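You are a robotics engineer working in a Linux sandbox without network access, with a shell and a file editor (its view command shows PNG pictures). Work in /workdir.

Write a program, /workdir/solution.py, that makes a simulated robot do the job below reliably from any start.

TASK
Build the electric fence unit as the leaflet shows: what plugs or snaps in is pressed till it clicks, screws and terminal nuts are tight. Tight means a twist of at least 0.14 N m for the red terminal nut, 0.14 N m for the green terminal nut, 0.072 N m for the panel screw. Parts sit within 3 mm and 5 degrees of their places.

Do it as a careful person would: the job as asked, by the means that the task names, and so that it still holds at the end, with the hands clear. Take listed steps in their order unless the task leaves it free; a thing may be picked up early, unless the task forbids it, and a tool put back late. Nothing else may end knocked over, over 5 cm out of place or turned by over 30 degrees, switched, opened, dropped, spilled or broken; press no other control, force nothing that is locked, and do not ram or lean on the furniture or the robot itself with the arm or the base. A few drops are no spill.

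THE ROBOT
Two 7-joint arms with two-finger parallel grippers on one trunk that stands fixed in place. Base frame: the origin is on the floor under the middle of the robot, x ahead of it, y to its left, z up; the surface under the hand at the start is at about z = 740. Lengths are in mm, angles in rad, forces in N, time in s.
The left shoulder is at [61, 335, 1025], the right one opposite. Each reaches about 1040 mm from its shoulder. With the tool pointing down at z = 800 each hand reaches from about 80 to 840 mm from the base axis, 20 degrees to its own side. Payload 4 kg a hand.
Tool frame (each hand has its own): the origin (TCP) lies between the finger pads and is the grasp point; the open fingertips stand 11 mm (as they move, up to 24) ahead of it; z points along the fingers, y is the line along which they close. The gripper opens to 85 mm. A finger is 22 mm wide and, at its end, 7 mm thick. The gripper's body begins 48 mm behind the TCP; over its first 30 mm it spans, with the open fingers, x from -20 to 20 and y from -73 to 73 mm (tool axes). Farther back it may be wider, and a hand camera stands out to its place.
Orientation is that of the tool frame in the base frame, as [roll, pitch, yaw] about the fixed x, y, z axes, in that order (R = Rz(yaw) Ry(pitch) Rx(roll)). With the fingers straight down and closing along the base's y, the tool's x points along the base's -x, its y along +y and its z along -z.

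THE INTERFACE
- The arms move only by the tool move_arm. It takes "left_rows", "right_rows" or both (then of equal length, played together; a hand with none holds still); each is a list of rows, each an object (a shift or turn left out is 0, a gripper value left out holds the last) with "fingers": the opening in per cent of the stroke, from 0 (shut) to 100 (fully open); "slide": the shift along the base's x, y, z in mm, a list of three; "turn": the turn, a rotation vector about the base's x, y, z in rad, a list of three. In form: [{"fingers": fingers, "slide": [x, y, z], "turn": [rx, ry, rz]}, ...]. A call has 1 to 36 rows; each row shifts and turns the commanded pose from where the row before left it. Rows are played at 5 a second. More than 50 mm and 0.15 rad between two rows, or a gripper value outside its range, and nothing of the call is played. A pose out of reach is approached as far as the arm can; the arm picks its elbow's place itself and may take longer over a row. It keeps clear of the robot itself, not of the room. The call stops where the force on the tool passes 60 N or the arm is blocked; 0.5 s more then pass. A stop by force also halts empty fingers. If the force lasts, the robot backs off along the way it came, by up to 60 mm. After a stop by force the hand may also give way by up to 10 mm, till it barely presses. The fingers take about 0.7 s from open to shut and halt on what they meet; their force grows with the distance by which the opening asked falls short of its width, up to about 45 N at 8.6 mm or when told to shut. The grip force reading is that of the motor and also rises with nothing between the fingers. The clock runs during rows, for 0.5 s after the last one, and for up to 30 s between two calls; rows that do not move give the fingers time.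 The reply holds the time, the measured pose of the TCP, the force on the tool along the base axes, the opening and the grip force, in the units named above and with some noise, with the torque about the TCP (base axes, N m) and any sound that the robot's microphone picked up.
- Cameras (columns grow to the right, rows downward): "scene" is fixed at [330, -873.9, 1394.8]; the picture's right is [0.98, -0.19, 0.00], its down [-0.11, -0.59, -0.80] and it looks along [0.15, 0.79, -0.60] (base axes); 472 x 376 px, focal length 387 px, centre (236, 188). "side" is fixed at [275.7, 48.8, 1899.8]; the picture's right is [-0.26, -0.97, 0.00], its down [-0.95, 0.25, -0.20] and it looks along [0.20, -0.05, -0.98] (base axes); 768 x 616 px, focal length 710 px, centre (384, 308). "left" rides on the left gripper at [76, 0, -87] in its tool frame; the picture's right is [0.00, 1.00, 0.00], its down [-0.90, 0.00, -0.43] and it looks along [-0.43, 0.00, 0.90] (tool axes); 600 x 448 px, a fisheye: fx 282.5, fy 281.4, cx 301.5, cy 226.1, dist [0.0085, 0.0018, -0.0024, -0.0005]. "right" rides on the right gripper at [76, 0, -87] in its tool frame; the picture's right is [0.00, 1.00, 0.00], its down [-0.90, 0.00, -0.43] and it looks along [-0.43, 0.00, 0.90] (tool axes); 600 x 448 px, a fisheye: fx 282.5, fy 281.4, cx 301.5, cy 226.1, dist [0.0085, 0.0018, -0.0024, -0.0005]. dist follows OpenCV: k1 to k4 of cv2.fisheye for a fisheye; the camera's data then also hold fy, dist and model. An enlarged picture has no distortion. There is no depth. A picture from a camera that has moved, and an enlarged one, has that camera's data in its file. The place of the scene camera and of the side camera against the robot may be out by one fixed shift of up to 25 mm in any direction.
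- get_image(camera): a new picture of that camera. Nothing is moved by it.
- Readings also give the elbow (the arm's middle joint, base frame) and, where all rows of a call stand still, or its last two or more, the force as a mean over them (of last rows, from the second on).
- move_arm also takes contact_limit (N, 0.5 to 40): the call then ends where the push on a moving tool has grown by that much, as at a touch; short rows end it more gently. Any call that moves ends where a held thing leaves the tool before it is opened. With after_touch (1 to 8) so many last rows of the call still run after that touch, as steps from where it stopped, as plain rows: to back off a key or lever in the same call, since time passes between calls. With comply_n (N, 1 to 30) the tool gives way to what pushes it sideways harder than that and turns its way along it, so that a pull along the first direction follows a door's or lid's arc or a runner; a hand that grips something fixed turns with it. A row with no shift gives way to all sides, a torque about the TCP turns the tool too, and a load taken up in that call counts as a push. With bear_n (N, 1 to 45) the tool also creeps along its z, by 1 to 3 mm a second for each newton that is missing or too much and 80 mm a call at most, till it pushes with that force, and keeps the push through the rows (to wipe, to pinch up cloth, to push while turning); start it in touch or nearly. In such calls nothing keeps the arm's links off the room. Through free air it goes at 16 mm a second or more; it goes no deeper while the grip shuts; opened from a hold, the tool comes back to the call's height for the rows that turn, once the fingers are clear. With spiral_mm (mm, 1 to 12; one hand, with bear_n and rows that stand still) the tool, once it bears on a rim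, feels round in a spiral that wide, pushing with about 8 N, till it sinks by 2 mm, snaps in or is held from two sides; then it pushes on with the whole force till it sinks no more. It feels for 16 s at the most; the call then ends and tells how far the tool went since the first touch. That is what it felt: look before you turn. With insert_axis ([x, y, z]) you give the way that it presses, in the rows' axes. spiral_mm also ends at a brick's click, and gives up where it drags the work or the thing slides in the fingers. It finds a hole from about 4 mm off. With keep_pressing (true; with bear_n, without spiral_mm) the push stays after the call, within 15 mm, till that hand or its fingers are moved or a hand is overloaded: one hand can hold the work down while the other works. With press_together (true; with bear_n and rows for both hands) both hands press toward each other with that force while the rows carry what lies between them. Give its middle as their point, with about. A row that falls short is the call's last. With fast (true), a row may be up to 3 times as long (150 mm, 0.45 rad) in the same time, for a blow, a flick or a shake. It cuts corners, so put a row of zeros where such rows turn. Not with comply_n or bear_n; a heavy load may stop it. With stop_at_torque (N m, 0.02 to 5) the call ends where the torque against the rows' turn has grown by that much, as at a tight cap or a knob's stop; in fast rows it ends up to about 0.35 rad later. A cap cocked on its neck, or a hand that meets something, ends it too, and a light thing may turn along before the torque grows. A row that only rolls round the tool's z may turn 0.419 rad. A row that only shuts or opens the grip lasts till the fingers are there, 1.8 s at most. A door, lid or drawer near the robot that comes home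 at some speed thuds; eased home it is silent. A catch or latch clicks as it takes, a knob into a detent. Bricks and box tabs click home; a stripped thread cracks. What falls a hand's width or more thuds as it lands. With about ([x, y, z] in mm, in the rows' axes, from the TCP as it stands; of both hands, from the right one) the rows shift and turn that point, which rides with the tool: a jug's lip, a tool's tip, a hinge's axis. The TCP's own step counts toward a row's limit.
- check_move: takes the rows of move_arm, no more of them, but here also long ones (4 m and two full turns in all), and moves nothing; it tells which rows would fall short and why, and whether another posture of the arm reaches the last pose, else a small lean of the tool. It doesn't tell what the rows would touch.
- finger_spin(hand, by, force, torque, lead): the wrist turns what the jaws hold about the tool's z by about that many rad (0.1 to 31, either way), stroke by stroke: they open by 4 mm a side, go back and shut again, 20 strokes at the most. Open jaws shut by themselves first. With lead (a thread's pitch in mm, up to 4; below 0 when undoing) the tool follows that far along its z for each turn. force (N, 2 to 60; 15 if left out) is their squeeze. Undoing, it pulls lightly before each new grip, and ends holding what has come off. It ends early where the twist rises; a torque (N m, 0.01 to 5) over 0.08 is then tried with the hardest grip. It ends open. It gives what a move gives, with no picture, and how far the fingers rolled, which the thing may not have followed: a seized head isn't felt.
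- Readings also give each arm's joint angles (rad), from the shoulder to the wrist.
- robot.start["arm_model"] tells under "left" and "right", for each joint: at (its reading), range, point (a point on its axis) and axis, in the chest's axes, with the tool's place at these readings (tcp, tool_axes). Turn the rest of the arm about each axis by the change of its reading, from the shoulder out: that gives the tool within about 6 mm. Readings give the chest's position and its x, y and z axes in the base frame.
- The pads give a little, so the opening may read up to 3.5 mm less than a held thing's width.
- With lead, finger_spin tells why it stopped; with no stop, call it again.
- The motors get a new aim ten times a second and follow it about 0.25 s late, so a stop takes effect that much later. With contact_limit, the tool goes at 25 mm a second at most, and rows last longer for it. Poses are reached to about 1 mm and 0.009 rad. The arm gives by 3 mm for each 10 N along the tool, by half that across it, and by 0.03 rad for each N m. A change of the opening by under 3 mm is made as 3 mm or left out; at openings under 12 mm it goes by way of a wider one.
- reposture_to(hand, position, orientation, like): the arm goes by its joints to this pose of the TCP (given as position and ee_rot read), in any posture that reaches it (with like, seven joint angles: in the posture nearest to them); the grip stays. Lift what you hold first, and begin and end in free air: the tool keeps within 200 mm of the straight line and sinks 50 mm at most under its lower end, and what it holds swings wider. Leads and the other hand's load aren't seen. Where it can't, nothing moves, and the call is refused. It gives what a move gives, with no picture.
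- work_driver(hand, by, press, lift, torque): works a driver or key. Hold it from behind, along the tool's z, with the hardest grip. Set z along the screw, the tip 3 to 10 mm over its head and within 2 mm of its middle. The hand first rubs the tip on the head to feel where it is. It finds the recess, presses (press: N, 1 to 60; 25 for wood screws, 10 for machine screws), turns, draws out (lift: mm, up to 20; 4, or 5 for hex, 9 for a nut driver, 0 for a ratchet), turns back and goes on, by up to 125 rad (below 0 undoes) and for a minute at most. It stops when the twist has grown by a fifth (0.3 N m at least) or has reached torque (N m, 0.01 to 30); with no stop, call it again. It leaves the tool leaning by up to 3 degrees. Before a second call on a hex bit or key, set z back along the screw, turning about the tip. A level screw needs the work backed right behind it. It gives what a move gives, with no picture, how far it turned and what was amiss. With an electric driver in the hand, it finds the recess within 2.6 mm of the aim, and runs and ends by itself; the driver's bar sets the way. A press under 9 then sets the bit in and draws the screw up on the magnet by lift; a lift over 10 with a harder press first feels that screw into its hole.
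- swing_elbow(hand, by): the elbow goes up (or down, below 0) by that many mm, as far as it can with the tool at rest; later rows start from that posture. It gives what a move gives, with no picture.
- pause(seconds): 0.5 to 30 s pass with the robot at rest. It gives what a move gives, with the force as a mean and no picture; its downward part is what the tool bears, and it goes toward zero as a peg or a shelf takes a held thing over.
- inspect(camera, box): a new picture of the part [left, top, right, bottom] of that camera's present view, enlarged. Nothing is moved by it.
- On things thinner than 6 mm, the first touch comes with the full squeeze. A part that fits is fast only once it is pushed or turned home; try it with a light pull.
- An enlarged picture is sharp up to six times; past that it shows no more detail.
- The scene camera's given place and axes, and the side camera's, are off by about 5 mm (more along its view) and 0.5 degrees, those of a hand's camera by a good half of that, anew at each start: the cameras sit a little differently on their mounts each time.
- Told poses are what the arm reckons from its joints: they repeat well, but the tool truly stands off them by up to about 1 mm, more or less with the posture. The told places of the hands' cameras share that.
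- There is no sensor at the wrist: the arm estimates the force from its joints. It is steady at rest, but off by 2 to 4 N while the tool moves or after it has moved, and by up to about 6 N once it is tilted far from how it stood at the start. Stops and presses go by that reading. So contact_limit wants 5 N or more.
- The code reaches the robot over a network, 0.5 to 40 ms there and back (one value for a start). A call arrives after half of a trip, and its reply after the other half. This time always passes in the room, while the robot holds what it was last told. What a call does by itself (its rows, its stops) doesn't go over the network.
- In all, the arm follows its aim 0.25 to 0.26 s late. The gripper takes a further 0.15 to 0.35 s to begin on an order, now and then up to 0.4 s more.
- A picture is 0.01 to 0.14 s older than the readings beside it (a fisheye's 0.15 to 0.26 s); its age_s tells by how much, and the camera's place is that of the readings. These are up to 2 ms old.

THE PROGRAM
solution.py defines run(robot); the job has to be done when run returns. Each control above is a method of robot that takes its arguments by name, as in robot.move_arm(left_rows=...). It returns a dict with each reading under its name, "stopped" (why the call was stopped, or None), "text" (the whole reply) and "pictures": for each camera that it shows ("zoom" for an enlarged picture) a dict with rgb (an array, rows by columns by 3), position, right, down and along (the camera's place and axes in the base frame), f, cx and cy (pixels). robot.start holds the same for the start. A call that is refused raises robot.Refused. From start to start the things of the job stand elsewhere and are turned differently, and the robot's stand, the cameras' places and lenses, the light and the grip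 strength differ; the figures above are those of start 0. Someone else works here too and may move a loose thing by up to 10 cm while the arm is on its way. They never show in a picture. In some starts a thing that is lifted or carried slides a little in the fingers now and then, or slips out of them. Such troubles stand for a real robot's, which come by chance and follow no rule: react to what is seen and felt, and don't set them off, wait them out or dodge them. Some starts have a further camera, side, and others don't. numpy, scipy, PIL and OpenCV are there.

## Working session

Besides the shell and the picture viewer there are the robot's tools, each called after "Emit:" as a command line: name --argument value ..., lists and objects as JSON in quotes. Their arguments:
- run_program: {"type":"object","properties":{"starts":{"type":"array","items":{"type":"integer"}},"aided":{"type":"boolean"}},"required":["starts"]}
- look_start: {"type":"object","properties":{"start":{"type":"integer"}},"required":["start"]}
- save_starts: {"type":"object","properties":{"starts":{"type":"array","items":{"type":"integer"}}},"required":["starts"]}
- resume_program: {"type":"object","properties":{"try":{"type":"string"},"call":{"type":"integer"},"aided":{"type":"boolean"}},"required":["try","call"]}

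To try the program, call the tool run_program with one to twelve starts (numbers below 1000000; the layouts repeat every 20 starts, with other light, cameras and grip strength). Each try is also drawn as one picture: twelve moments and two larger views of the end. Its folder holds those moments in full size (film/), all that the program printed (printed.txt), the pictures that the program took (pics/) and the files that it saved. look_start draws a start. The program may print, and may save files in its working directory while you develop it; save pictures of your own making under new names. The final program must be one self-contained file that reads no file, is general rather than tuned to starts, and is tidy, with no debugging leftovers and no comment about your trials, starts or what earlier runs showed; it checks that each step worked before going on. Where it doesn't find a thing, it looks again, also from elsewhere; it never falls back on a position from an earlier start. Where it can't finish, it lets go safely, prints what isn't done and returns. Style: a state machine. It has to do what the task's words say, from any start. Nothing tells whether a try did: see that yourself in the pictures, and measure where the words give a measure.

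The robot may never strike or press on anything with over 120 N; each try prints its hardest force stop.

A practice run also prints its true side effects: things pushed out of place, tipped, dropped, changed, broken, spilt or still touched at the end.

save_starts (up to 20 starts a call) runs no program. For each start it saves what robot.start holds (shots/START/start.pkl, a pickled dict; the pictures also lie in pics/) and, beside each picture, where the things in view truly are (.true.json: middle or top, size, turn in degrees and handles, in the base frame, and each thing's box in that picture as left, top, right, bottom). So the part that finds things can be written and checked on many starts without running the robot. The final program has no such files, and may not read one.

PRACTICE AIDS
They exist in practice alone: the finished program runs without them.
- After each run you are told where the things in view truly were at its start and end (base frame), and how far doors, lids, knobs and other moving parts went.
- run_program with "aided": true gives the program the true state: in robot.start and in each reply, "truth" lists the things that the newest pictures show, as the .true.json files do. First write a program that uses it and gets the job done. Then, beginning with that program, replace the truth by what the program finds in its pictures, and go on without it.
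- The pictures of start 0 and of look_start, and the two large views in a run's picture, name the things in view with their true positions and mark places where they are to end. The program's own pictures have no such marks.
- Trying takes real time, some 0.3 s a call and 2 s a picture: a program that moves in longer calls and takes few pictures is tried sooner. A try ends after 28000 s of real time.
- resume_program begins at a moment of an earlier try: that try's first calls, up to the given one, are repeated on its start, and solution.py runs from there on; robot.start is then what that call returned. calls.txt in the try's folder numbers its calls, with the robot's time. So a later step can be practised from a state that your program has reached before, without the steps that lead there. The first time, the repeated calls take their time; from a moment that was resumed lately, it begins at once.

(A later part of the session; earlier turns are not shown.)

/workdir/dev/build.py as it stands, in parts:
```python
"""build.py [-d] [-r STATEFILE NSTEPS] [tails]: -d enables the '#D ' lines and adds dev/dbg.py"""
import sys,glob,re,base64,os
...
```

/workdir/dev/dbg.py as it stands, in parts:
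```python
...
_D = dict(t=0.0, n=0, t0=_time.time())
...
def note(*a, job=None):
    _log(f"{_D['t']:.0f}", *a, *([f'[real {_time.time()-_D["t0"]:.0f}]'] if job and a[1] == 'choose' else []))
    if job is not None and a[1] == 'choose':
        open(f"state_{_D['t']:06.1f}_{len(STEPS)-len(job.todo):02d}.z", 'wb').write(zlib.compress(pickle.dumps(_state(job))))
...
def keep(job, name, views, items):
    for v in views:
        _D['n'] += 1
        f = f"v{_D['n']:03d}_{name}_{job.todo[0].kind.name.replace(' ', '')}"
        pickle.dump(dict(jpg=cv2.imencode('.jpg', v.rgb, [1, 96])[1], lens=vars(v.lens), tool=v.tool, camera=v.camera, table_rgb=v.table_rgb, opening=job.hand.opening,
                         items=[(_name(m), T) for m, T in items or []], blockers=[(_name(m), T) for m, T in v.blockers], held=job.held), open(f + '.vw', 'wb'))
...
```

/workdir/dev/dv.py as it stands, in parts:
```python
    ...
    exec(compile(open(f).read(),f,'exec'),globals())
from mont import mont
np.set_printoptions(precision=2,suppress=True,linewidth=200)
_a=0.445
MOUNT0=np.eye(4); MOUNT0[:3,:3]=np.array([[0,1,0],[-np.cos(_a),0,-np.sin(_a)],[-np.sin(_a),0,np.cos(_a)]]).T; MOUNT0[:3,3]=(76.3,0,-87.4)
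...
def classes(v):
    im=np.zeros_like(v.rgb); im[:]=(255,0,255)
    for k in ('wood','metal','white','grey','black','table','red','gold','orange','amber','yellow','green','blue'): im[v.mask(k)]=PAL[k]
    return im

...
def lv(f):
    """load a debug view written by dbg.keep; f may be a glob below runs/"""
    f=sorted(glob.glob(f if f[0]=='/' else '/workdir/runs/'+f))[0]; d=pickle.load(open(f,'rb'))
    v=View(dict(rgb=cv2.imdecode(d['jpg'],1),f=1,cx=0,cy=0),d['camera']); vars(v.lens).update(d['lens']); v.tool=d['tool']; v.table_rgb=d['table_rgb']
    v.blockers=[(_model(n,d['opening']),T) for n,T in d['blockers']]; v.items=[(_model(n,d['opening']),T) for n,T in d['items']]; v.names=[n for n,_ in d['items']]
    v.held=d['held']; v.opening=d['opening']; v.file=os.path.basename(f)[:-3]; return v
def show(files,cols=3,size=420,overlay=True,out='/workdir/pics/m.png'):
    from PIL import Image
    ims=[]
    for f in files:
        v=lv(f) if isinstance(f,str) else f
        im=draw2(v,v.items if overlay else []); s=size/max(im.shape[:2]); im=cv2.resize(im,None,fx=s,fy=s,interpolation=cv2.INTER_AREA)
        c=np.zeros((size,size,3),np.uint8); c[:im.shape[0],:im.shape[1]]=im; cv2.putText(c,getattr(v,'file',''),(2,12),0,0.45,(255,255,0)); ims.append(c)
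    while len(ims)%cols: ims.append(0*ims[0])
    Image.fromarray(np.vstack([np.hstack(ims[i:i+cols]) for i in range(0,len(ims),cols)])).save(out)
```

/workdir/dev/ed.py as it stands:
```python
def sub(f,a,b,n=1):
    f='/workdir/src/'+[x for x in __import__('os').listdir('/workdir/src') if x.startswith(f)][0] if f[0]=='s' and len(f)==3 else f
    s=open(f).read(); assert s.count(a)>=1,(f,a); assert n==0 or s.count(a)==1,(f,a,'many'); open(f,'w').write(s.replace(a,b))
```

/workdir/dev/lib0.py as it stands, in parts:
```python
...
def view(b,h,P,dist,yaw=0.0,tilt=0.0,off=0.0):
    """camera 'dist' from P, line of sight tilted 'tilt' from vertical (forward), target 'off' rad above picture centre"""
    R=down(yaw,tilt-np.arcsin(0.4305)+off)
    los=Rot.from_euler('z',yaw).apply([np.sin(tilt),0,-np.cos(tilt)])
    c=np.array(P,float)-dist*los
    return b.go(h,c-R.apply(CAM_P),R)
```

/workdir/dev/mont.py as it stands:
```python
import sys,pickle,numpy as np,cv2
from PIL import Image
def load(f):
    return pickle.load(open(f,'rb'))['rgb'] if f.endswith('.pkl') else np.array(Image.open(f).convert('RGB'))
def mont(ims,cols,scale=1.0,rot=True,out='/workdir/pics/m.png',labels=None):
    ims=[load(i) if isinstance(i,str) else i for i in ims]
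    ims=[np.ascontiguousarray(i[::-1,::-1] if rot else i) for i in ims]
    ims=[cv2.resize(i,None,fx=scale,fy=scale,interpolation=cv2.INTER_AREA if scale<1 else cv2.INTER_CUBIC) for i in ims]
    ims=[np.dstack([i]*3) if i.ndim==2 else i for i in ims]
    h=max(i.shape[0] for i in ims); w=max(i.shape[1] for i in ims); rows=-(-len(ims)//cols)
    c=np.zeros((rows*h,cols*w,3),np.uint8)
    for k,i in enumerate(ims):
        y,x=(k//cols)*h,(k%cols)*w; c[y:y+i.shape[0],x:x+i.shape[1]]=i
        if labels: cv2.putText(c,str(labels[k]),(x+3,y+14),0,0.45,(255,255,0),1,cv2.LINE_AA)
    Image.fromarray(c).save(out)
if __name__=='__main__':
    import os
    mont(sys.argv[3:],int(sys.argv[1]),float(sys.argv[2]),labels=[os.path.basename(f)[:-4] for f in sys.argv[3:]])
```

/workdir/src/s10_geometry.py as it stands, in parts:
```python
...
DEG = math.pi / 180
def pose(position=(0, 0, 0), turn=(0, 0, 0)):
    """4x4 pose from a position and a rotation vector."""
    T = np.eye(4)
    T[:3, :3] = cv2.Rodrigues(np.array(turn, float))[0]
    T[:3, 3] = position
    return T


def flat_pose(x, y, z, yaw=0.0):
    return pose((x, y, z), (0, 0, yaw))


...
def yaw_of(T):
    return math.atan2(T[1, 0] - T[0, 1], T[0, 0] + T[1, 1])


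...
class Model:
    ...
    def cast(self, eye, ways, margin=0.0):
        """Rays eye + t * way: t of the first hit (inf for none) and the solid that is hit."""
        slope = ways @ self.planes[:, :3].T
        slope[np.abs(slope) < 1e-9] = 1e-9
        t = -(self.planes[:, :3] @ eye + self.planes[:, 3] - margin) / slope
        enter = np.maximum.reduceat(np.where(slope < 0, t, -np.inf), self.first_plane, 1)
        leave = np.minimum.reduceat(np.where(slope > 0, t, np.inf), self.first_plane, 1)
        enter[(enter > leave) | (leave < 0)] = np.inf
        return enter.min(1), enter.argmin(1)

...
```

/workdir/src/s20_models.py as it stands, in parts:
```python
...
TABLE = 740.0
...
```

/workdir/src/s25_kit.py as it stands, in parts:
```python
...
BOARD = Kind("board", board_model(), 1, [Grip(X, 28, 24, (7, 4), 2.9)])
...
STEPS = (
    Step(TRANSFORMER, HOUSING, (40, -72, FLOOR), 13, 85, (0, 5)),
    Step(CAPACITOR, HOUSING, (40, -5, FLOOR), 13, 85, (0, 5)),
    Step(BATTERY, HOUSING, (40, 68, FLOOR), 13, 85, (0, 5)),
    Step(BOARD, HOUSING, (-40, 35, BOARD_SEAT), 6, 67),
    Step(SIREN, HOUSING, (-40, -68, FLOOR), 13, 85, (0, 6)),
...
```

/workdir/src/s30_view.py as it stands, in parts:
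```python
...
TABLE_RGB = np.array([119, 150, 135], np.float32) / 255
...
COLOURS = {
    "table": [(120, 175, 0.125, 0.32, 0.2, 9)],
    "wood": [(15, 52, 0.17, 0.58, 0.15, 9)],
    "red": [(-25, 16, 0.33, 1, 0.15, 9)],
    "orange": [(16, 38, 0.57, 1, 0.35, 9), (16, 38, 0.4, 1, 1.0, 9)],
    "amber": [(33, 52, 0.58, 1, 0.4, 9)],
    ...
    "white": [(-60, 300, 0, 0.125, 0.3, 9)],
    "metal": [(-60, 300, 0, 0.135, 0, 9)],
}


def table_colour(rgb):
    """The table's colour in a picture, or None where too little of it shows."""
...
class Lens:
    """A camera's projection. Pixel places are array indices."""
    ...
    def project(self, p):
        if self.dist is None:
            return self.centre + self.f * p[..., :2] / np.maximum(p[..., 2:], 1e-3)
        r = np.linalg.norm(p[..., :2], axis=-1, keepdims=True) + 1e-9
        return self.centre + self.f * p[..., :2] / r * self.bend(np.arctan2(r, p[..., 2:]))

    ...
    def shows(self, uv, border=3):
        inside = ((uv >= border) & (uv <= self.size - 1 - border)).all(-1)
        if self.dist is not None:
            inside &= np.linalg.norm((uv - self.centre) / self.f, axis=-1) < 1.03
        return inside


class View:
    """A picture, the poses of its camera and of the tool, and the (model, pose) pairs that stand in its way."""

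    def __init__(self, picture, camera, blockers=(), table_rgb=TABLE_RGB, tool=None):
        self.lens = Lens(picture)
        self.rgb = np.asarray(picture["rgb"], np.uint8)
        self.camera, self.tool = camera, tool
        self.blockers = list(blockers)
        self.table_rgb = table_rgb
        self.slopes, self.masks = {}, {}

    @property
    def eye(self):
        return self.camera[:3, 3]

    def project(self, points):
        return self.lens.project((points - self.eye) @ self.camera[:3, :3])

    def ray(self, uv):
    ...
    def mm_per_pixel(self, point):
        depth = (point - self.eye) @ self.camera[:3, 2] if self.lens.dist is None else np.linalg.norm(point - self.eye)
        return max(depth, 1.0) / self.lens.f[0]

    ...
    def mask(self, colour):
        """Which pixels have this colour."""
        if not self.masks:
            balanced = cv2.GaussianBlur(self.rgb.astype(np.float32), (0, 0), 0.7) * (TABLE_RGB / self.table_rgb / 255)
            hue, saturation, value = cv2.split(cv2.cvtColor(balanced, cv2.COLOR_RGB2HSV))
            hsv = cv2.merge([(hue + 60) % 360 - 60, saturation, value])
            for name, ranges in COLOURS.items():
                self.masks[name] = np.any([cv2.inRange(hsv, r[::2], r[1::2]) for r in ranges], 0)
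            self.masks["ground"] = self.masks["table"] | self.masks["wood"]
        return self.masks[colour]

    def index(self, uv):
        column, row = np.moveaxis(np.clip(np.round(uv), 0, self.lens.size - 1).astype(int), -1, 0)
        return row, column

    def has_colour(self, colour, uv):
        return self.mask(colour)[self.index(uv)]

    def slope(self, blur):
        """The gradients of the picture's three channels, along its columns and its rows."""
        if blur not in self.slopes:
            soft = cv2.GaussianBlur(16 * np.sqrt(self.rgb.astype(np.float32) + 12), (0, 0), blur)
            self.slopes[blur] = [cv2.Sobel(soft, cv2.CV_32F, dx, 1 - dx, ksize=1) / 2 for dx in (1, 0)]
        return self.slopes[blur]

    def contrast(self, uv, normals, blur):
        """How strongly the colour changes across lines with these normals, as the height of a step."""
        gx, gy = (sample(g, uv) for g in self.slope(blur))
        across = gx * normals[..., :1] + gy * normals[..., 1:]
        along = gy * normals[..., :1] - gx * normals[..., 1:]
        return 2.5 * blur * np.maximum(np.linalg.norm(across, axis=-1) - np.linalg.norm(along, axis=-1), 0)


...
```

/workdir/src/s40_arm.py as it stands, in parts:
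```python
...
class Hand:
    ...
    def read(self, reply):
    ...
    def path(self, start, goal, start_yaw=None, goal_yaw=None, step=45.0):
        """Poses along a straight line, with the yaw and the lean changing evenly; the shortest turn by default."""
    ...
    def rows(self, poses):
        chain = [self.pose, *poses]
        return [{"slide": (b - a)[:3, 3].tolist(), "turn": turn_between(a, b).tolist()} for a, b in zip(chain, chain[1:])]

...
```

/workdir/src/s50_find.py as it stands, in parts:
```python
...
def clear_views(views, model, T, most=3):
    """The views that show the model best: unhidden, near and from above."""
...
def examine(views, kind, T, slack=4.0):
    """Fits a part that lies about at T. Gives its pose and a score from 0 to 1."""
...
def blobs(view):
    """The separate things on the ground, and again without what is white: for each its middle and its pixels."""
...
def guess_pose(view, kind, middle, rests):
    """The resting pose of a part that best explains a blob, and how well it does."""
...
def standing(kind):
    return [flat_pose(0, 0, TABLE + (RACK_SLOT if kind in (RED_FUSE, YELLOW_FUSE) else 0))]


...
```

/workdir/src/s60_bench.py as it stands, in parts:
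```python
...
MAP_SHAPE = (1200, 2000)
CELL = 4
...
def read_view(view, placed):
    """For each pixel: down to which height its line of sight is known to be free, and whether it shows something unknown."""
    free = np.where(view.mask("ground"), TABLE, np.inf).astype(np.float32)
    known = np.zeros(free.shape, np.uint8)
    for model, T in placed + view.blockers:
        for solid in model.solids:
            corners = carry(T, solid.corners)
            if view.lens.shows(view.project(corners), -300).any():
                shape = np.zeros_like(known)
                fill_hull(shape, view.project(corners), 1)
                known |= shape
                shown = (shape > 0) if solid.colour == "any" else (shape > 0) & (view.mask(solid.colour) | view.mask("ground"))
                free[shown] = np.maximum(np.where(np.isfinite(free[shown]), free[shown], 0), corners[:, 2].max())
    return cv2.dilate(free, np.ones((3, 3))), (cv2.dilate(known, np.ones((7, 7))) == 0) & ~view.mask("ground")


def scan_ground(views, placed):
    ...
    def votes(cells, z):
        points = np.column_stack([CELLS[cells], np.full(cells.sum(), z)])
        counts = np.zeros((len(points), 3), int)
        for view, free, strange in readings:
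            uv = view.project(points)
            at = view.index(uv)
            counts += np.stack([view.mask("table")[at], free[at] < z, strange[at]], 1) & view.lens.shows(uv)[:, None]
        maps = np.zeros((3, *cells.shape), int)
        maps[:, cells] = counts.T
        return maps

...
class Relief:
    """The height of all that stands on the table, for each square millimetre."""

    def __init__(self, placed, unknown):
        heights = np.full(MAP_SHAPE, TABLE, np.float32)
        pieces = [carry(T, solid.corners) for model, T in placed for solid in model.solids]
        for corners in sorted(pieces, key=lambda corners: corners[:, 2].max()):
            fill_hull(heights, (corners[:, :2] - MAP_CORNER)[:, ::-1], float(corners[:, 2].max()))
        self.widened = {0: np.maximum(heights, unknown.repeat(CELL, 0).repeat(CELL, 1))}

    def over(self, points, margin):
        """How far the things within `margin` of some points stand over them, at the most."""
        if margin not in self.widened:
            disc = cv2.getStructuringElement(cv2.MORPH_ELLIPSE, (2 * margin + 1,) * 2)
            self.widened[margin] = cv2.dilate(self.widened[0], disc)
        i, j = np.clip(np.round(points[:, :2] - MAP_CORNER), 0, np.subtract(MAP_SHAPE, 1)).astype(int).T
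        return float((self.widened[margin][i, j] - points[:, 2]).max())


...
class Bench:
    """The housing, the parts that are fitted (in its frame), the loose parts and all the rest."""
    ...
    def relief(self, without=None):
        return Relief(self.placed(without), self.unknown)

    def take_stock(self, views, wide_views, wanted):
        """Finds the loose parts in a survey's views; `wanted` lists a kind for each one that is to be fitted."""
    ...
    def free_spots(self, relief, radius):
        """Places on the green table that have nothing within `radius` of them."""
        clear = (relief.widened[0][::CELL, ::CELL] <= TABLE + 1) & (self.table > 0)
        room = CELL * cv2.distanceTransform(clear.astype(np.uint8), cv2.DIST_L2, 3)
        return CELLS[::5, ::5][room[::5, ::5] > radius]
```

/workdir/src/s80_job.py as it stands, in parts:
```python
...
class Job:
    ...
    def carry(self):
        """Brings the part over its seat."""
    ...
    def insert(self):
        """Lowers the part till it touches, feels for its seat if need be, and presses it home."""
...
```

```bash
cd /workdir; ls runs | tail -13; for s in 33 34 36 39; do echo "--- $s"; cat runs/025_start$s/printed.txt | cut -c1-200; grep -E 'SETBACK|SKIPPED|real' runs/025_start$s/log.txt | tail -3; done; tail -20 runs/025_start34/log.txt | cut -c1-200; free -m; nproc; ls runs/025_start31 2>/dev/null | head; dmesg 2>/dev/null | tail -3
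```

```text
024_start30
025_start31
025_start32
025_start33
025_start34
025_start35
025_start36
025_start37
025_start38
025_start39
025_start41
025_start42
025_start44
--- 33
The fence unit is built.
1164 == choose red nut [real 2608]
1199 == choose green nut [real 2661]
1230 == choose  [real 2713]
--- 34
94 == choose transformer [real 268]
--- 36
The fence unit is built.
1127 == choose red nut [real 2577]
1172 == choose green nut [real 2646]
1216 == choose  [real 2711]
--- 39
The fence unit is built.
1478 == choose red nut [real 3461]
1523 == choose green nut [real 3525]
1561 == choose  [real 3588]
      ~93.5 r [ 788.6 -463.7 1002.2] F [-1.2  0.1 -1.3] w 85.1 tw 0.0 q7 -0.12 
94 stock red nut [ 562.17 -262.9   739.57] 0 0.88
94 stock green nut [ 501.17 -500.8   739.51] 0 0.87
94 stock black rocker [ 537.3  -181.52  740.12] 52 0.83
94 stock battery [509.61 241.94 738.7 ] 120 0.83
94 stock red fuse [ 515.49 -274.91  748.23] 1 0.83
94 stock black rocker [ 906.16 -330.9   740.13] 65 0.82
94 stock display [ 680.87 -264.75  739.91] 4 0.78
94 stock capacitor [ 776.89 -242.33  739.63] 102 0.78
94 stock red rocker [ 713.2  -323.27  739.38] 82 0.73
94 stock siren [ 615.56 -237.92  739.98] 0 0.72
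94 stock black rocker [ 627.11 -300.73  739.46] 22 0.66
94 stock knob [ 903.9  -380.37  739.78] 0 0.66
94 stock screw [ 667.27 -395.81  739.98] 0 0.65
94 stock transformer [ 892.2  -524.87  740.29] 65 0.59
94 stock screw [ 738.61 -376.22  740.  ] 0 0.57
94 stock board [510.07 381.38 738.39] -25 0.54
94 stock yellow fuse [ 515.71 -314.3   748.35] 1 0.42
94 == choose transformer [real 268]
94 == sight transformer
               total        used        free      shared  buff/cache   available
Mem:            3984         345        3539          13         325        3638
Swap:              0           0           0
2
log.txt
pics
printed.txt
solution.py
v001_locate_transformer.vw
v002_locate_transformer.vw
v003_calib_transformer.vw
v004_calib_transformer.vw
v005_calib_transformer.vw
v006_calib_transformer.vw
```

```bash
cd /workdir; cat > dev/tstock.py <<'EOF'
"""tstock.py RUNDIR first_view_no [nfitted]: take stock offline from a saved survey"""
from dv import *
import resource,time,zlib
def rss(): return resource.getrusage(resource.RUSAGE_SELF).ru_maxrss//1024
def survey_of(run,k=0):
    fs=sorted(glob.glob(f'/workdir/runs/{run}/v*_survey_*'))[36*k:36*k+36]
    vs=[lv(f) for f in fs]
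    H=lv(sorted(glob.glob(f'/workdir/runs/{run}/v*_calib_*'))[-1]).items[0][1]
    return vs[:18],vs[18:],H
if __name__=='__main__':
    print('base',rss())
    vs,ws,H=survey_of(sys.argv[1]); print('loaded',rss())
    b=Bench(); b.housing=H; t=time.process_time()
    b.take_stock(vs,ws,[s.kind for s in STEPS]); print('stock',len(b.loose),rss(),round(time.process_time()-t,1))
    r=b.relief(); [r.over(np.zeros((1,3)),m) for m in (1,3,6,12)]; print('relief',rss())
    for p in b.loose: print(p.kind.name,p.pose[:3,3],end='; ')
    print((b.unknown>TABLE).sum(), b.unknown.sum(dtype=float))
EOF
cd dev; python3 tstock.py 025_start33; for s in 31 32 35 37 42; do ls ../runs/025_start$s | grep -c survey; done; grep -v '^      ~' ../runs/025_start35/log.txt | grep -v stock | tail; for s in 33 36 39; do grep -E 'SETBACK|SKIP' ../runs/025_start$s/log.txt; done
```

```text
base 100
loaded 137
stock 20 700 16.9
relief 707
panel [540.86 319.77 739.96]; red nut [ 688.08 -268.47  739.21]; red fuse [ 315.41 -175.45  748.27]; green nut [ 505.45 -353.96  739.88]; battery [378.62 221.28 739.61]; display [ 481.74 -274.26  739.27]; black rocker [ 611.01 -148.73  739.95]; black rocker [ 460.08 -211.75  739.48]; screw [ 382.3  -227.83  740.01]; black rocker [ 411.33 -324.53  739.61]; transformer [ 580.82 -280.33  738.77]; screw [ 486.36 -447.16  739.95]; yellow fuse [ 315.12 -214.86  748.45]; capacitor [272.33 -79.57 739.7 ]; knob [ 654.7  -210.56  739.15]; relay [ 429.5  -149.41  739.76]; lamp [ 766.14 -362.88  739.38]; siren [ 313.27 -412.85  739.34]; red rocker [ 561.43 -352.24  739.43]; board [362.36 369.14 739.07]; 15511 112420441.324646
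0
0
36
0
0
94 == sight transformer
95   sight [ 0.31 -0.52 -0.22] 0.0 0.91
95 == prepare transformer
95   holds 87 120 24
95   plan right direct cost 7.4 grasp 4.5 44 lean [ -5.46 -19.2    0.  ] [20.   -0.02  0.  ]
95 == approach transformer
98   hover [0.62 0.32 0.  ] -7.7 0.0
98 SETBACK the transformer is no longer where it was
98 == recover transformer
101 == survey transformer
```

```bash
cd /workdir; cat > dev/sumlog.py <<'EOF'
"""sumlog.py RUNDIR: one line per step"""
import sys,re
for run in sys.argv[1:]:
    print('---',run); line=''
    for l in open(f'/workdir/runs/{run}/log.txt'):
        if l.startswith('      ~'): continue
        l=re.sub(r'\s+',' ',l.strip()).replace('[ ','[').replace(' ]',']'); l=re.sub(r'(\.\d)\d+',r'\1',l); t,_,r=l.partition(' ')
        if r.startswith('== choose'):
            print(line); line=t+' '+re.sub(r' \[real.*','',r[10:])+':'
        elif r.startswith('plan'): line+=' |'+re.sub(r' lean.*| grasp.*','',r[4:]).replace("('via', array(",'via').replace('))','')
        elif r.startswith('in hand'): line+=' H'+re.sub(r' size cue \S+ turn','',r[7:])
        elif r.startswith('touch'): line+=' T'+r[6:].replace(' True','').replace(' False','!')
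        elif r.startswith('pressed'): line+=' P'+r[7:]
        elif r.startswith('verify'): line+=' V'+re.sub(r'^verify [a-z ]+','',r)
        elif r.startswith(('SETBACK','SKIP','spin','cannot','blade','push','Traceback','fetch','rest')): line+=' <'+r[:90]+'>'
    print(line)
EOF
python3 dev/sumlog.py 025_start33 025_start39
```

```text
--- 025_start33

93 transformer: | right direct cost 1.8 H [-0.2 -0.3 0.1] [0.2 -0.0 -0.1] 0.9 T-0.8 P -1.0 0 [0.5 0.3 -0.9] V[0.3 1.1 0.1] [0.2 0.1 -0.0] 0.9
160 capacitor: | right direct cost 1.3 H [0.2 -0.7 -0.9] [0.0 -0.1 -0.2] 0.9 T0.5 P 0.4 0 [0.5 0.0 0.3] V[0.3 0.4 1.1] [0.1 0.1 0.0] 0.9
372 battery: | left direct cost 1.7 H [0.6 0.2 0.3] [0.0 -0.0 -0.2] 0.9 T-1.2 P -1.2 0 [0.2 -0.1 -1.2] V[-0.3 -0.1 -0.7] [-0.0 0.0 -0.5] 0.9
421 board: | left direct cost 0.4 H [-0.3 0.0 -0.3] [-0.1 0.0 -0.0] 0.8 T-0.6 P -0.7 0 [0.5 0.1 -0.7] V[0.5 0.1 -0.7] [-0.1 0. -0.1] 0.8
462 siren: | right direct cost 4.2 H [-0.2 -0.1 -0.3] [-0.6 0.8 0.] 0.9 T6.2! P -7.1 0 [-0.5 0.4 -7.0] V[0.5 -0.3 -0.3] [0.0 -0.2 0.] 0.9
512 relay: <blade 15.9> | right direct cost 0.5 H [-0.6 0.2 0.3] [0.9 -0.1 -0.1] 0.9 T6.1! P -0.4 1 [0.5 -0.7 -0.4] V[-0.1 0.1 0.] [0.2 0.3 -0.4] 0.8
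579 red fuse: | right direct cost 1.5 H [-0.2 -1.3 -2.1] [1.2 0.1 0.4] 0.8 T5.8! P -2.2 1 [1.0 0.3 -2.2] V[0.5 0.3 0.] [-0.2 -0.0 -0.3] 0.9
625 yellow fuse: | right direct cost 0.3 H [-0.3 -1.3 -2.2] [1.0 0.0 -0.2] 0.9 T6.3! P -2.2 1 [-0.6 3.8 -2.1] V[-0.5 0.8 0.] [-0.2 -0.1 -0.2] 0.8
682 panel: | left direct cost 0.4 H [-0.4 0.1 0.0] [0. 0.1 -0.1] 0.9 T0.2! P 0.1 0 [0.3 -0.2 0.0] V[0.1 -0.2 0.0] [0.0 -0.0 -0.2] 0.9
735 screw: | right direct cost 0.5 H [0.6 0.4 1.1] [-0.8 0.7 0.] 0.9 T0.2 P 0.2 0 [-0.5 0.6 0.2] V[-2.7 -1.4 0.] [0.0 -0.0 -0.] 0.8
777 screw: | right via[522., 222.] cost 5.4 H [-0.0 -0.0 -0.6] [0.5 -0.8 0.] 0.9 T-0.2 | left direct cost 0.3 H [-0.0 -0.3 0.3] [0.4 0.6 0.] 0.9 T1.5! P 0.0 0 [0.3 -0.0 0.] V[-1.2 1.7 -0.] [0.0 0.0 -0.] 0.9
871 red rocker: | right direct cost 0.6 H [-0.1 0.1 1.4] [-0.0 0.0 0.1] 0.9 T0.8 P -0.5 1 [-0.1 -0.5 -0.5] V[-0.0 -0.2 0.] [-0.2 0.2 -0.1] 0.9
919 black rocker: | right direct cost 0.5 H [-0.1 0.0 0.0] [-0.0 0.0 -0.3] 0.9 T1.8! P 0.0 1 [0.2 0.4 0.0] V[-0.1 -0.3 0.] [-0.3 0.3 -0.5] 0.8
962 black rocker: | right direct cost 0.3 H [0.2 -0.6 -0.0] [-0.0 -0.5 -0.8] 0.9 T2.1! P 0.5 1 [-0.0 0.4 0.4] V[-0.1 -0.3 0.] [-0.3 0.4 -0.1] 0.7
1005 black rocker: | right direct cost 0.3 H [0.2 -0.0 1.3] [-0.0 -0.2 -0.2] 0.9 T1.2! P -0.4 1 [0.2 0. -0.4] V[-0.1 -0.1 0.] [-0.3 0.3 -0.2] 0.8
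1047 knob: | right direct cost 0.3 H [-0.7 0.0 -1.7] [-0.0 -0.6 -0.] 0.8 T1.4! P -4.7 1 [1.1 1.4 -4.6] V[0.0 0.2 0.] [0.2 0.2 -0.] 0.8
1089 lamp: | right direct cost 0.9 H [0.3 -0.2 0.4] [0.0 -0.3 0.] 0.7 T0.6! P -1.1 1 [-0.1 0.3 -1.0] V[0.0 0. -0.] [0.0 -0.1 0.] 0.8
1126 display: | right direct cost 0.7 H [-0.6 -0.1 -0.2] [-0.6 0.3 -0.2] 0.9 T1.5! P 0.3 1 [0.1 0.0 0.2] V[0.0 -0.0 0.1] [-0.6 0.0 -0.0] 0.9
1164 red nut: | right direct cost 0.6 H [-0.3 0.3 -0.1] [-0.0 -0.0 -0.] 0.8 T-1.2 P -1.2 0 [0.0 0.1 -1.1] V[-1.6 -1.2 0.] [-0.1 -0.4 0.] 0.6
1199 green nut: | right direct cost 0.2 H [-0.2 0.4 -0.6] [0.1 0.0 0.] 0.8 T-0.1 P -0.1 0 [0.3 -0.3 -0.1] V[-1.6 -1.2 0.] [-0.2 -0.3 0.] 0.5
1230 [real 2713]:
--- 025_start39

92 transformer: | right direct cost 11.5 H [-0.1 -0.0 -0.0] [-0.0 0.3 0.0] 0.9 T-0.3 V[0.1 0.6 -1.5] [0.1 -0.4 -0.2] 0.8
176 capacitor: | left direct cost 2.3 H [0.4 0.3 -0.8] [-0. 0. -0.1] 0.9 T-0.3 P -0.3 0 [0.2 0.1 -0.3] V[0.0 -0.1 0.7] [0.2 0.0 -0.1] 0.9
314 battery: | left direct cost 0.6 H [-0.4 0.1 -0.3] [-0.1 -0.1 0.1] 0.8 T-1.9 P -2.2 0 [0.7 0.5 -2.1] V[0.2 -0.3 -0.3] [0.1 0.0 -0.3] 0.9
360 board:
410 board:
474 board:
540 board: | left direct cost 0.3 H [0.1 -0.1 -0.2] [0.1 0.1 0.0] 0.8 T-0.6 P -0.6 0 [0.2 0.0 -0.6] V[0.1 0.5 -0.5] [0.0 -0.0 -0.3] 0.8
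592 siren: | right direct cost 7.1 H [-0.0 0.1 -0.5] [0.1 -0.2 0.] 0.8 T-1.0 V[0.1 -0.2 -0.8] [-0.1 0.0 0.] 0.9
649 relay: <blade -16.0> | left direct cost 1.4 H [0.2 0.5 -0.9] [-0.5 -0.2 0.3] 0.9 T6.4! P 0.2 1 [0.8 0.4 0.1] V[0.1 0.2 0.] [0.5 -0.1 -0.5] 0.9
715 red fuse: | left direct cost 2.0 H [-0.4 2.7 -1.0] [-0.6 -0.1 0.0] 0.9 T5.2! P -2.0 1 [-0.2 1.7 -1.9] V[0.6 -0.6 0.] [-0.0 -0.1 -0.0] 0.8
784 yellow fuse: | left direct cost 0.6 H [0.3 0.9 0.0] [-0.0 0.3 0.2] 0.9 T6.0! P -3.0 1 [1.1 -2.4 -2.9] V[0.7 -0.5 0.] [0.1 -0.3 0.4] 0.9
848 panel: | left direct cost 1.2 H [2.4 2.3 -0.8] [-0.1 -0.5 0.0] 0.4 T5.8! P 5.1 0 [1.9 2.6 5.1] P 4.9 0 [0.8 2.9 4.9] H [-1.2 -0.5 -0.8] [-0.3 -0.1 -0.2] 0.5 T5.4! P 3.5 0 [-0.7 3.0 3.5] P 2.4 0 [-0.5 2.2 2.4] V[-1.4 0.7 0.2] [0. 0. 0.3] 0.9
971 screw: | left direct cost 1.9 H [0.6 0.1 1.1] [0.8 0.6 -0.] 0.9 T0.9 P 0.9 0 [0.3 -0.3 0.8] V[-1.1 -0.4 -0.] [-0.0 0.0 -0.] 0.9
1022 screw: | right direct cost 1.8 H [0.1 -0.0 -0.0] [-0.2 -0. -0.] 0.9 T1.2! P 1.2 0 [0.6 0.2 1.1] V[-2.4 -1.6 0.] [-0.0 0.1 0.] 0.9
1061 red rocker: | left via[522., 462.] cost 5.0 H [-0.4 -0.1 -1.8] [-0.3 2.9 0.1] 0.7 T0.1 | left direct cost 0.3 H [0.1 0.2 -0.6] [-0.0 0.0 -0.0] 0.7 T2.2! P 0.9 1 [0.6 -0.6 0.8] V[0.0 0.3 0.] [0.2 -0.0 -0.0] 0.8
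1141 black rocker: | left via[522., 462.] cost 0.7 H [-0.1 0.4 -0.1] [-0.1 0.1 -0.3] 0.8 T0.1! | left direct cost 0.4 H [-0.1 0.0 -0.0] [0.0 0.0 -0.0] 0.9 T2.0! P 0.9 1 [0.4 0.2 0.9] V[-0.0 0.3 0.] [0.1 0.3 0.3] 0.7
1210 black rocker: | left direct cost 2.8 H [0.0 -0.1 -0.9] [1. 3.2 -1.2] 0.8 T2.9! P 1.6 1 [-0.0 -0.1 1.5] V[0.1 0.3 0.] [0.2 0.3 0.1] 0.8
1245 black rocker: | right direct cost 2.6 H [0.0 0. -2.3] [-1.7 -0.6 -0.6] 0.8 T3.4! P 3.2 0 [-2.5 0.2 3.1] P 3.3 0 [-0.1 0.0 3.2] H [0.1 1.4 -0.2] [6.4 0.3 -0.1] 0.7 T3.7! P 2.3 1 [-1.7 1.9 2.2] V[0.4 -2.0 0.] [-0.6 -0.3 0.7] 0.8
1354 knob: | right direct cost 0.9 H [-0.2 -0.1 -0.6] [0.0 0.1 0.] 0.9 T1.7! P -1.3 1 [1.0 0.8 -1.3] V[0.0 0.2 -0.] [0.2 0.0 -0.] 0.8
1395 lamp: | right direct cost 0.8 H [0.5 0.1 -1.2] [0.4 -0.2 0.] 0.8 T1.7! P 0.4 1 [0.7 0.4 0.4] V[0.0 -0.0 0.] [-0.0 -0.1 -0.] 0.8
1429 display: | left direct cost 3.9 H [0.6 -0.2 -0.1] [0.7 -0.0 -0.5] 1.0 T2.1! P 0.6 1 [0.5 -0.4 0.6] V[-0.8 0.8 2.9] [0.5 -0.0 0.2] 0.9
1478 red nut: | right direct cost 3.7 H [-0.3 -0.4 -0.3] [0.1 -0.0 0.] 0.8 T-0.4 P -0.5 0 [-0.2 0.2 -0.4] V[3.2 1.1 0.] [-0.2 0.1 0.] 0.4
1523 green nut: | right direct cost 2.6 H [0.1 -0.3 -0.2] [-0.0 -0.0 0.] 0.8 T-0.0 P -0.0 0 [-0.5 0.3 -0.0] V[-0.7 -0.7 0.] [-0.2 -0.2 -0.] 0.5
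1561 [real 3588]:
```

```bash
cd /workdir; ls runs/025_start35/pics | grep png | tail -14 | tr '\n' ' '; python3 - <<'EOF'
import sys; sys.path.insert(0,'dev')
from dv import *
import json
fs=sorted(glob.glob('/workdir/runs/025_start35/pics/*.png'))
a=lv('025_start35/v*_sight_*'); b=lv('025_start35/v*_hover_*'); print(a.items[0][1][:3,3], yaw_of(a.items[0][1])/DEG, b.tool[:3,3])
from PIL import Image
vs=[a,b]
for f in fs[-10:]:
    v=copy.copy(a); v.rgb=np.array(Image.open(f).convert('RGB')); v.items=[]; v.file=f[-14:]; vs.append(v)
show(vs,4,380)
EOF
grep -A6 '== approach' runs/025_start35/log.txt | cut -c1-150
```

```text
083_right.png 085_zoom.png 086_right.png 088_zoom.png 089_right.png 092_zoom.png 093_right.png 095_zoom.png 098_zoom.png 103_zoom.png 104_right.png 107_zoom.png 108_right.png 110_zoom.png [ 824.18 -283.41  739.19] 74.23600119204823 [ 817.6 -281.8  846.1]
95 == approach transformer
      ~98.3 r [ 817.6 -281.8  846.1] F [ 0.  -0.4 -1.2] w 52.4 tw -0.4 q7 -0.401 
98   hover [0.62 0.32 0.  ] -7.7 0.0
98 SETBACK the transformer is no longer where it was
98 == recover transformer
      ~99.9 r [ 817.6 -282.   846. ] F [ 0.4 -0.2 -1.2] w 52.4 tw -0.4 q7 -0.401 
      ~101.2 r [ 817.6 -282.   846. ] F [ 0.3 -0.1 -1. ] w 52.4 tw -0.4 q7 -0.401 
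```

View /workdir/pics/m.png

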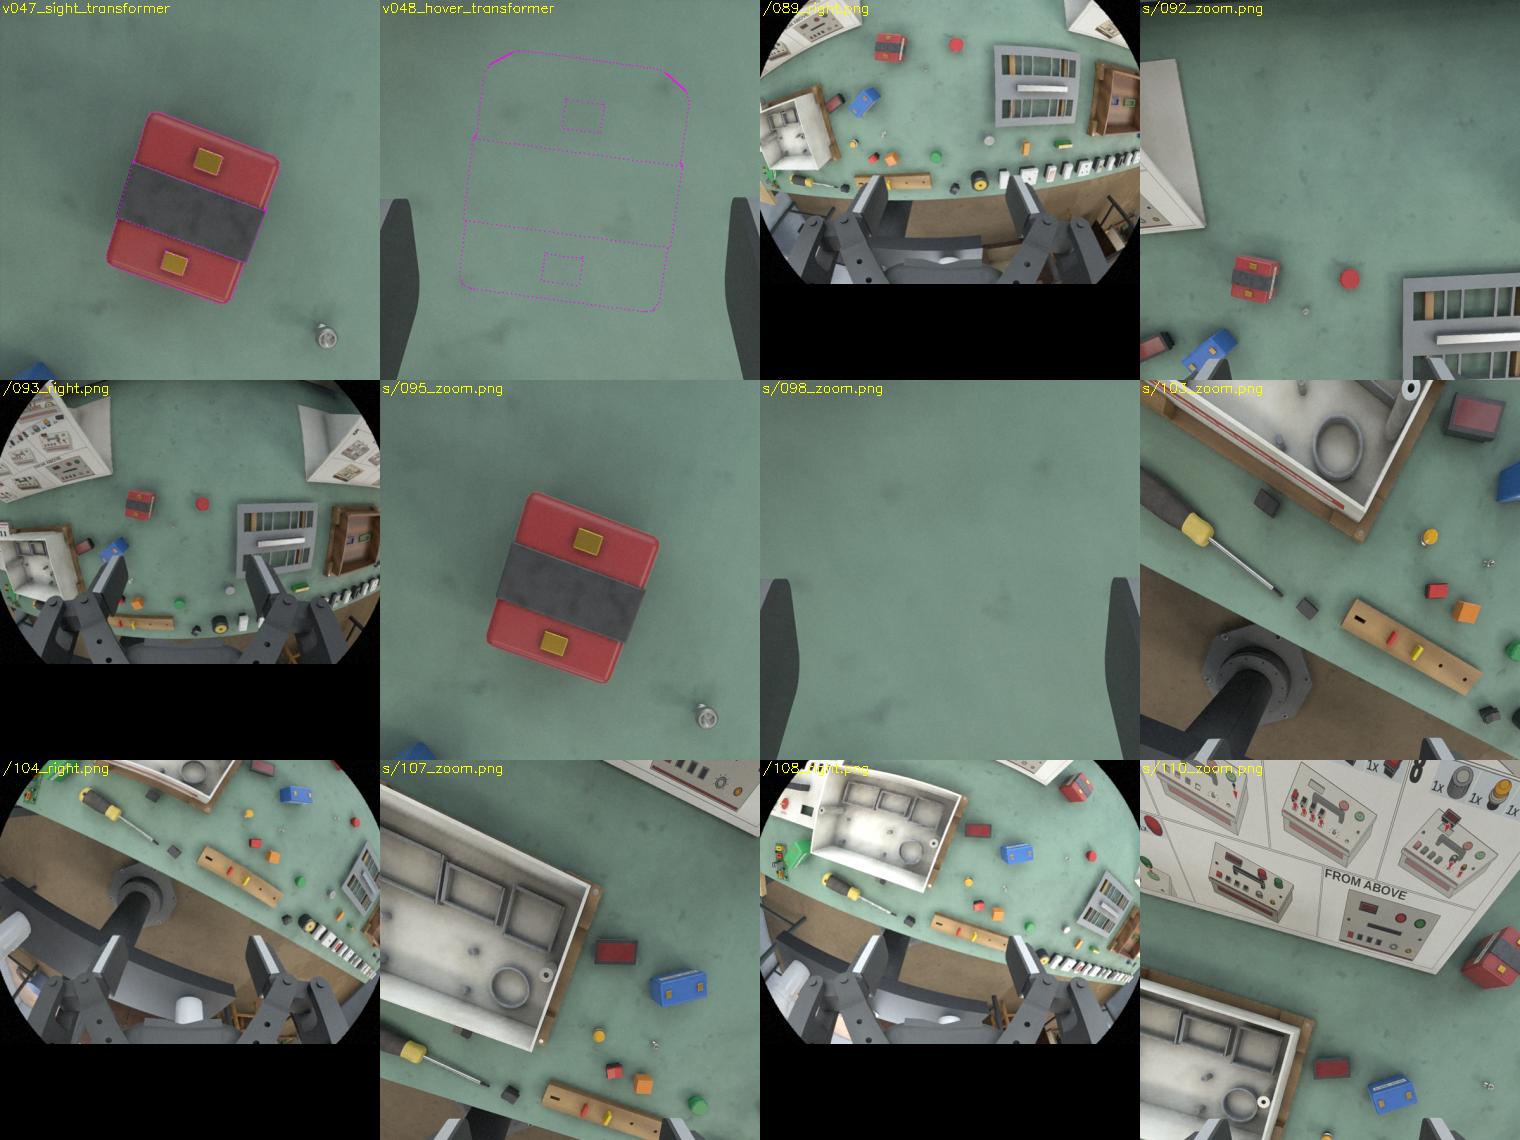

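```bash
cd /workdir; python3 - <<'EOF'
import sys; sys.path.insert(0,'dev')
from ed import sub
sub('s10','''        slope = ways @ self.planes[:, :3].T
''','''        if len(ways) > 4000:
            return [np.concatenate(part) for part in zip(*(self.cast(eye, half, margin) for half in np.array_split(ways, 2)))]
        slope = ways @ self.planes[:, :3].T
''')
sub('s30','''class View:
    """A picture, the poses of its camera and of the tool, and the (model, pose) pairs that stand in its way."""

    def __init__(self, picture, camera, blockers=(), table_rgb=TABLE_RGB, tool=None):
        self.lens = Lens(picture)
        self.rgb = np.asarray(picture["rgb"], np.uint8)
        self.camera, self.tool = camera, tool
        self.blockers = list(blockers)
        self.table_rgb = table_rgb
        self.slopes, self.masks = {}, {}
''','''class Image:
    """A picture's pixels, and which of the colours each one has, as bits."""

    def __init__(self, rgb, table_rgb):
        self.rgb, self.table_rgb = np.asarray(rgb, np.uint8), table_rgb
        balanced = cv2.GaussianBlur(self.rgb.astype(np.float32), (0, 0), 0.7) * (TABLE_RGB / table_rgb / 255)
        hue, saturation, value = cv2.split(cv2.cvtColor(balanced, cv2.COLOR_RGB2HSV))
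        hsv = cv2.merge([(hue + 60) % 360 - 60, saturation, value])
        self.colours = np.zeros(hue.shape, np.uint16)
        for name, ranges in COLOURS.items():
            self.colours[np.any([cv2.inRange(hsv, r[::2], r[1::2]) for r in ranges], 0)] |= COLOUR_BITS[name]

    @functools.lru_cache(7)
    def slopes(self, blur):
        """The gradients of the three channels, along the columns and the rows."""
        soft = cv2.GaussianBlur(16 * np.sqrt(self.rgb.astype(np.float32) + 12), (0, 0), blur)
        return [cv2.Sobel(soft, cv2.CV_32F, dx, 1 - dx, ksize=1) / 2 for dx in (1, 0)]


class View:
    """A picture, the poses of its camera and of the tool, and the (model, pose) pairs that stand in its way."""

    def __init__(self, picture, camera, blockers=(), table_rgb=TABLE_RGB, tool=None):
        self.lens = Lens(picture)
        self.image = Image(picture["rgb"], table_rgb)
        self.camera, self.tool = camera, tool
        self.blockers = list(blockers)
''')
s=open('src/s30_view.py').read()
a=s.index('        if not self.masks:'); b=s.index('    def index(self, uv)')
s=s[:a]+'        return self.image.colours & COLOUR_BITS[colour] > 0\n\n'+s[b:]
a=s.index('    def slope(self, blur)'); b=s.index('    def contrast(')
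s=s[:a]+s[b:]
s=s.replace('return self.mask(colour)[self.index(uv)]','return self.image.colours[self.index(uv)] & COLOUR_BITS[colour] > 0').replace('self.slope(blur)','self.image.slopes(blur)')
s=s.replace('''    "metal": [(-60, 300, 0, 0.135, 0, 9)],
}
''','''    "metal": [(-60, 300, 0, 0.135, 0, 9)],
}
COLOUR_BITS = {name: 1 << k for k, name in enumerate(COLOURS)}
COLOUR_BITS["ground"] = COLOUR_BITS["table"] | COLOUR_BITS["wood"]
''')
open('src/s30_view.py','w').write(s)
sub('s60','''    free = np.where(view.mask("ground"), TABLE, np.inf).astype(np.float32)
    known = np.zeros(free.shape, np.uint8)
''','''    ground = view.mask("ground")
    free, known = np.where(ground, 0, 255).astype(np.uint8), np.zeros(ground.shape, np.uint8)
''')
sub('s60','''                shown = (shape > 0) if solid.colour == "any" else (shape > 0) & (view.mask(solid.colour) | view.mask("ground"))
                free[shown] = np.maximum(np.where(np.isfinite(free[shown]), free[shown], 0), corners[:, 2].max())
    return cv2.dilate(free, np.ones((3, 3))), (cv2.dilate(known, np.ones((7, 7))) == 0) & ~view.mask("ground")
''','''                shown = (shape > 0) if solid.colour == "any" else (shape > 0) & (view.mask(solid.colour) | ground)
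                free[shown] = np.maximum(free[shown] % 255, int(np.clip(corners[:, 2].max() - TABLE, 0, 254)))
    return cv2.dilate(free, np.ones((3, 3))), (cv2.dilate(known, np.ones((7, 7))) == 0) & ~ground
''')
sub('s60','''down to which height its line of sight is known to be free, and whether it shows something unknown."""''','''down to which height over the table its line of sight is known to be free (255: none),
    and whether it shows something unknown."""''')
sub('s60','''            at = view.index(uv)
            counts += np.stack([view.mask("table")[at], free[at] < z, strange[at]], 1) & view.lens.shows(uv)[:, None]''','''            at = view.index(uv)
            counts += np.stack([view.has_colour("table", uv), free[at] < z - TABLE, strange[at]], 1) & view.lens.shows(uv)[:, None]''')
sub('s60','''    """The height of all that stands on the table, for each square millimetre."""

    def __init__(self, placed, unknown):
        heights = np.full(MAP_SHAPE, TABLE, np.float32)
''','''    """The height of all that stands on the table, for each square millimetre, in tenths of a millimetre."""

    def __init__(self, placed, unknown):
        heights = np.full(MAP_SHAPE, 10 * TABLE, np.int16)
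''')
sub('s60','float(corners[:, 2].max()))','round(10 * corners[:, 2].max()))')
sub('s60','unknown.repeat(CELL, 0)','(10 * unknown).astype(np.int16).repeat(CELL, 0)')
sub('s60','(self.widened[margin][i, j] - points','(self.widened[margin][i, j] / 10 - points')
sub('s60','<= TABLE + 1) & (self.table','<= 10 * (TABLE + 1)) & (self.table')
sub('dev/dbg.py',"v.rgb, [1, 96]","v.image.rgb, [1, 96]"); sub('dev/dbg.py',"table_rgb=v.table_rgb","table_rgb=v.image.table_rgb")
sub('dev/dbg.py',"[real {_time.time()-_D[\"t0\"]:.0f}]","[real {_time.time()-_D[\"t0\"]:.0f} cpu {_time.process_time():.0f} MB {__import__(\"resource\").getrusage(0).ru_maxrss//1024}]")
sub('dev/dv.py',"d['camera']); vars(v.lens).update(d['lens']); v.tool=d['tool']; v.table_rgb=d['table_rgb']","d['camera'],(),d['table_rgb']); vars(v.lens).update(d['lens']); v.tool=d['tool']")
sub('dev/dv.py',"from mont import mont\n","from mont import mont\nView.rgb=property(lambda v:v.image.rgb)\n")
sub('dev/dv.py',"    from PIL import Image\n","    import PIL.Image\n"); sub('dev/dv.py',"    Image.fromarray","    PIL.Image.fromarray")
EOF
cd dev;  python3 tstock.py 025_start33
```

```text
base 100
loaded 187
stock 20 279 16.1
relief 279
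panel [540.86 319.77 739.96]; red nut [ 688.08 -268.47  739.21]; red fuse [ 315.41 -175.45  748.27]; green nut [ 505.45 -353.96  739.88]; battery [378.62 221.28 739.61]; display [ 481.74 -274.26  739.27]; black rocker [ 611.01 -148.73  739.95]; black rocker [ 460.08 -211.75  739.48]; screw [ 382.3  -227.83  740.01]; black rocker [ 411.33 -324.53  739.61]; transformer [ 580.82 -280.33  738.77]; screw [ 486.36 -447.16  739.95]; yellow fuse [ 315.12 -214.86  748.45]; capacitor [272.33 -79.57 739.7 ]; knob [ 654.7  -210.56  739.15]; relay [ 429.5  -149.41  739.76]; lamp [ 766.14 -362.88  739.38]; siren [ 313.27 -412.85  739.34]; red rocker [ 561.43 -352.24  739.43]; board [362.36 369.14 739.07]; 15511 112420441.324646
```

```bash
cd /workdir; grep -E 'stock (board|yellow)' runs/025_start3[3469]/log.txt runs/024*/log.txt | cut -c1-100; cat > /tmp/a.py <<'EOF'
import sys; sys.path.insert(0,'/workdir/dev')
from tstock import *
vs,ws,H=survey_of('025_start39')
T=flat_pose(465,479,740,79*DEG)
cv=clear_views(vs,BOARD.model,T); print(examine(vs,BOARD,T))
out=[]
for v in cv:
    v.items=[(BOARD.model,T)]; out.append(v)
    mid=v.project(carry(T,BOARD.model.middle))
    for m,p in blobs(v):
        if np.linalg.norm(m-mid)<80: print(v.file,m,mid,len(p)*v.mm_per_pixel(T[:3,3])**2, np.any([v.has_colour(c,p) for c in BOARD.colours],0).mean(), guess_pose(v,BOARD,m,standing(BOARD))[0])
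for v in cv:
    w=copy.copy(v); w.image=Image(classes(v),TABLE_RGB); w.items=[]; out.append(w)
show(out,3,480)
EOF
python3 /tmp/a.py
```

```text
runs/025_start33/log.txt:93 stock yellow fuse [ 315.15 -214.87  748.41] 0 0.79
runs/025_start33/log.txt:93 stock board [362.29 369.14 739.08] -126 0.54
runs/025_start34/log.txt:94 stock board [510.07 381.38 738.39] -25 0.54
runs/025_start34/log.txt:94 stock yellow fuse [ 515.71 -314.3   748.35] 1 0.42
runs/025_start36/log.txt:100 stock yellow fuse [ 415.56 -164.93  748.31] -1 0.8
runs/025_start36/log.txt:100 stock board [422.67 414.06 739.18] -121 0.46
runs/025_start39/log.txt:92 stock yellow fuse [ 465.33 -114.71  748.71] -1 0.67
runs/025_start39/log.txt:410 stock yellow fuse [ 466.06 -115.03  748.3 ] 1 0.68
runs/025_start39/log.txt:474 stock yellow fuse [ 464.85 -114.75  748.7 ] 0 0.71
runs/025_start39/log.txt:540 stock yellow fuse [ 465.47 -114.69  748.68] 1 0.63
runs/025_start39/log.txt:540 stock board [464.61 478.9  740.01] 79 0.49
runs/024_start20/log.txt:202 stock yellow fuse [ 415.02 -314.67  748.39] 1 0.76
runs/024_start20/log.txt:202 stock board [417.95 337.07 739.26] 159 0.49
runs/024_start23/log.txt:94 stock yellow fuse [ 364.97 -314.97  748.68] 0 0.77
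runs/024_start23/log.txt:94 stock board [408.54 236.82 740.18] -1 0.51
runs/024_start23/log.txt:359 stock yellow fuse [ 364.95 -314.78  748.63] 0 0.83
runs/024_start30/log.txt:94 stock yellow fuse [ 515.46 -314.63  748.41] 0 0.83
runs/024_start30/log.txt:94 stock board [573.83 330.4  739.74] 56 0.5
(array([[  0.2 ,  -0.98,   0.  , 464.94],
       [  0.98,   0.2 ,  -0.  , 478.32],
       [  0.  ,   0.  ,   1.  , 740.52],
       [  0.  ,   0.  ,   0.  ,   1.  ]]), np.float64(0.4220566486499925))
v016_survey_transformer [195.81 382.12] [190.2  394.93] 4617.172406230805 0.6463079657456778 0.38562624302320775
v016_survey_transformer [198. 470.] [190.2  394.93] 15.666605353182566 0.47619047619047616 0.07517315353350472
v016_survey_transformer [202.24 368.47] [190.2  394.93] 3242.241279282449 0.5740911182696733 0.1221171217279622
v016_survey_transformer [172.88 396.59] [190.2  394.93] 30.587181880023106 0.9024390243902439 0.19243779481076342
v016_survey_transformer [179.15 400.  ] [190.2  394.93] 29.09512422733905 0.9487179487179487 0.19827292859541537
v016_survey_transformer [163.02 400.15] [190.2  394.93] 35.06335483807526 0.2978723404255319 0.13674544862807528
v016_survey_transformer [192.44 403.  ] [190.2  394.93] 20.14277831123473 1.0 0.24252283825797144
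v016_survey_transformer [198.97 404.95] [190.2  394.93] 28.349095400997022 0.9210526315789473 0.25126610359612317
v016_survey_transformer [174.05 430.53] [190.2  394.93] 515.5059190023406 0.7771345875542692 0.07065835743595594
v017_survey_transformer [388.56 450.01] [384.71 461.11] 4417.058479907032 0.593472383159521 0.3007878296705838
v017_survey_transformer [391.35 442.51] [384.71 461.11] 3430.0873209166043 0.5247450882864959 0.11822415623259974
v017_survey_transformer [366.84 497.27] [384.71 461.11] 233.73387862003221 0.7007299270072993 0.07546459807981012
```

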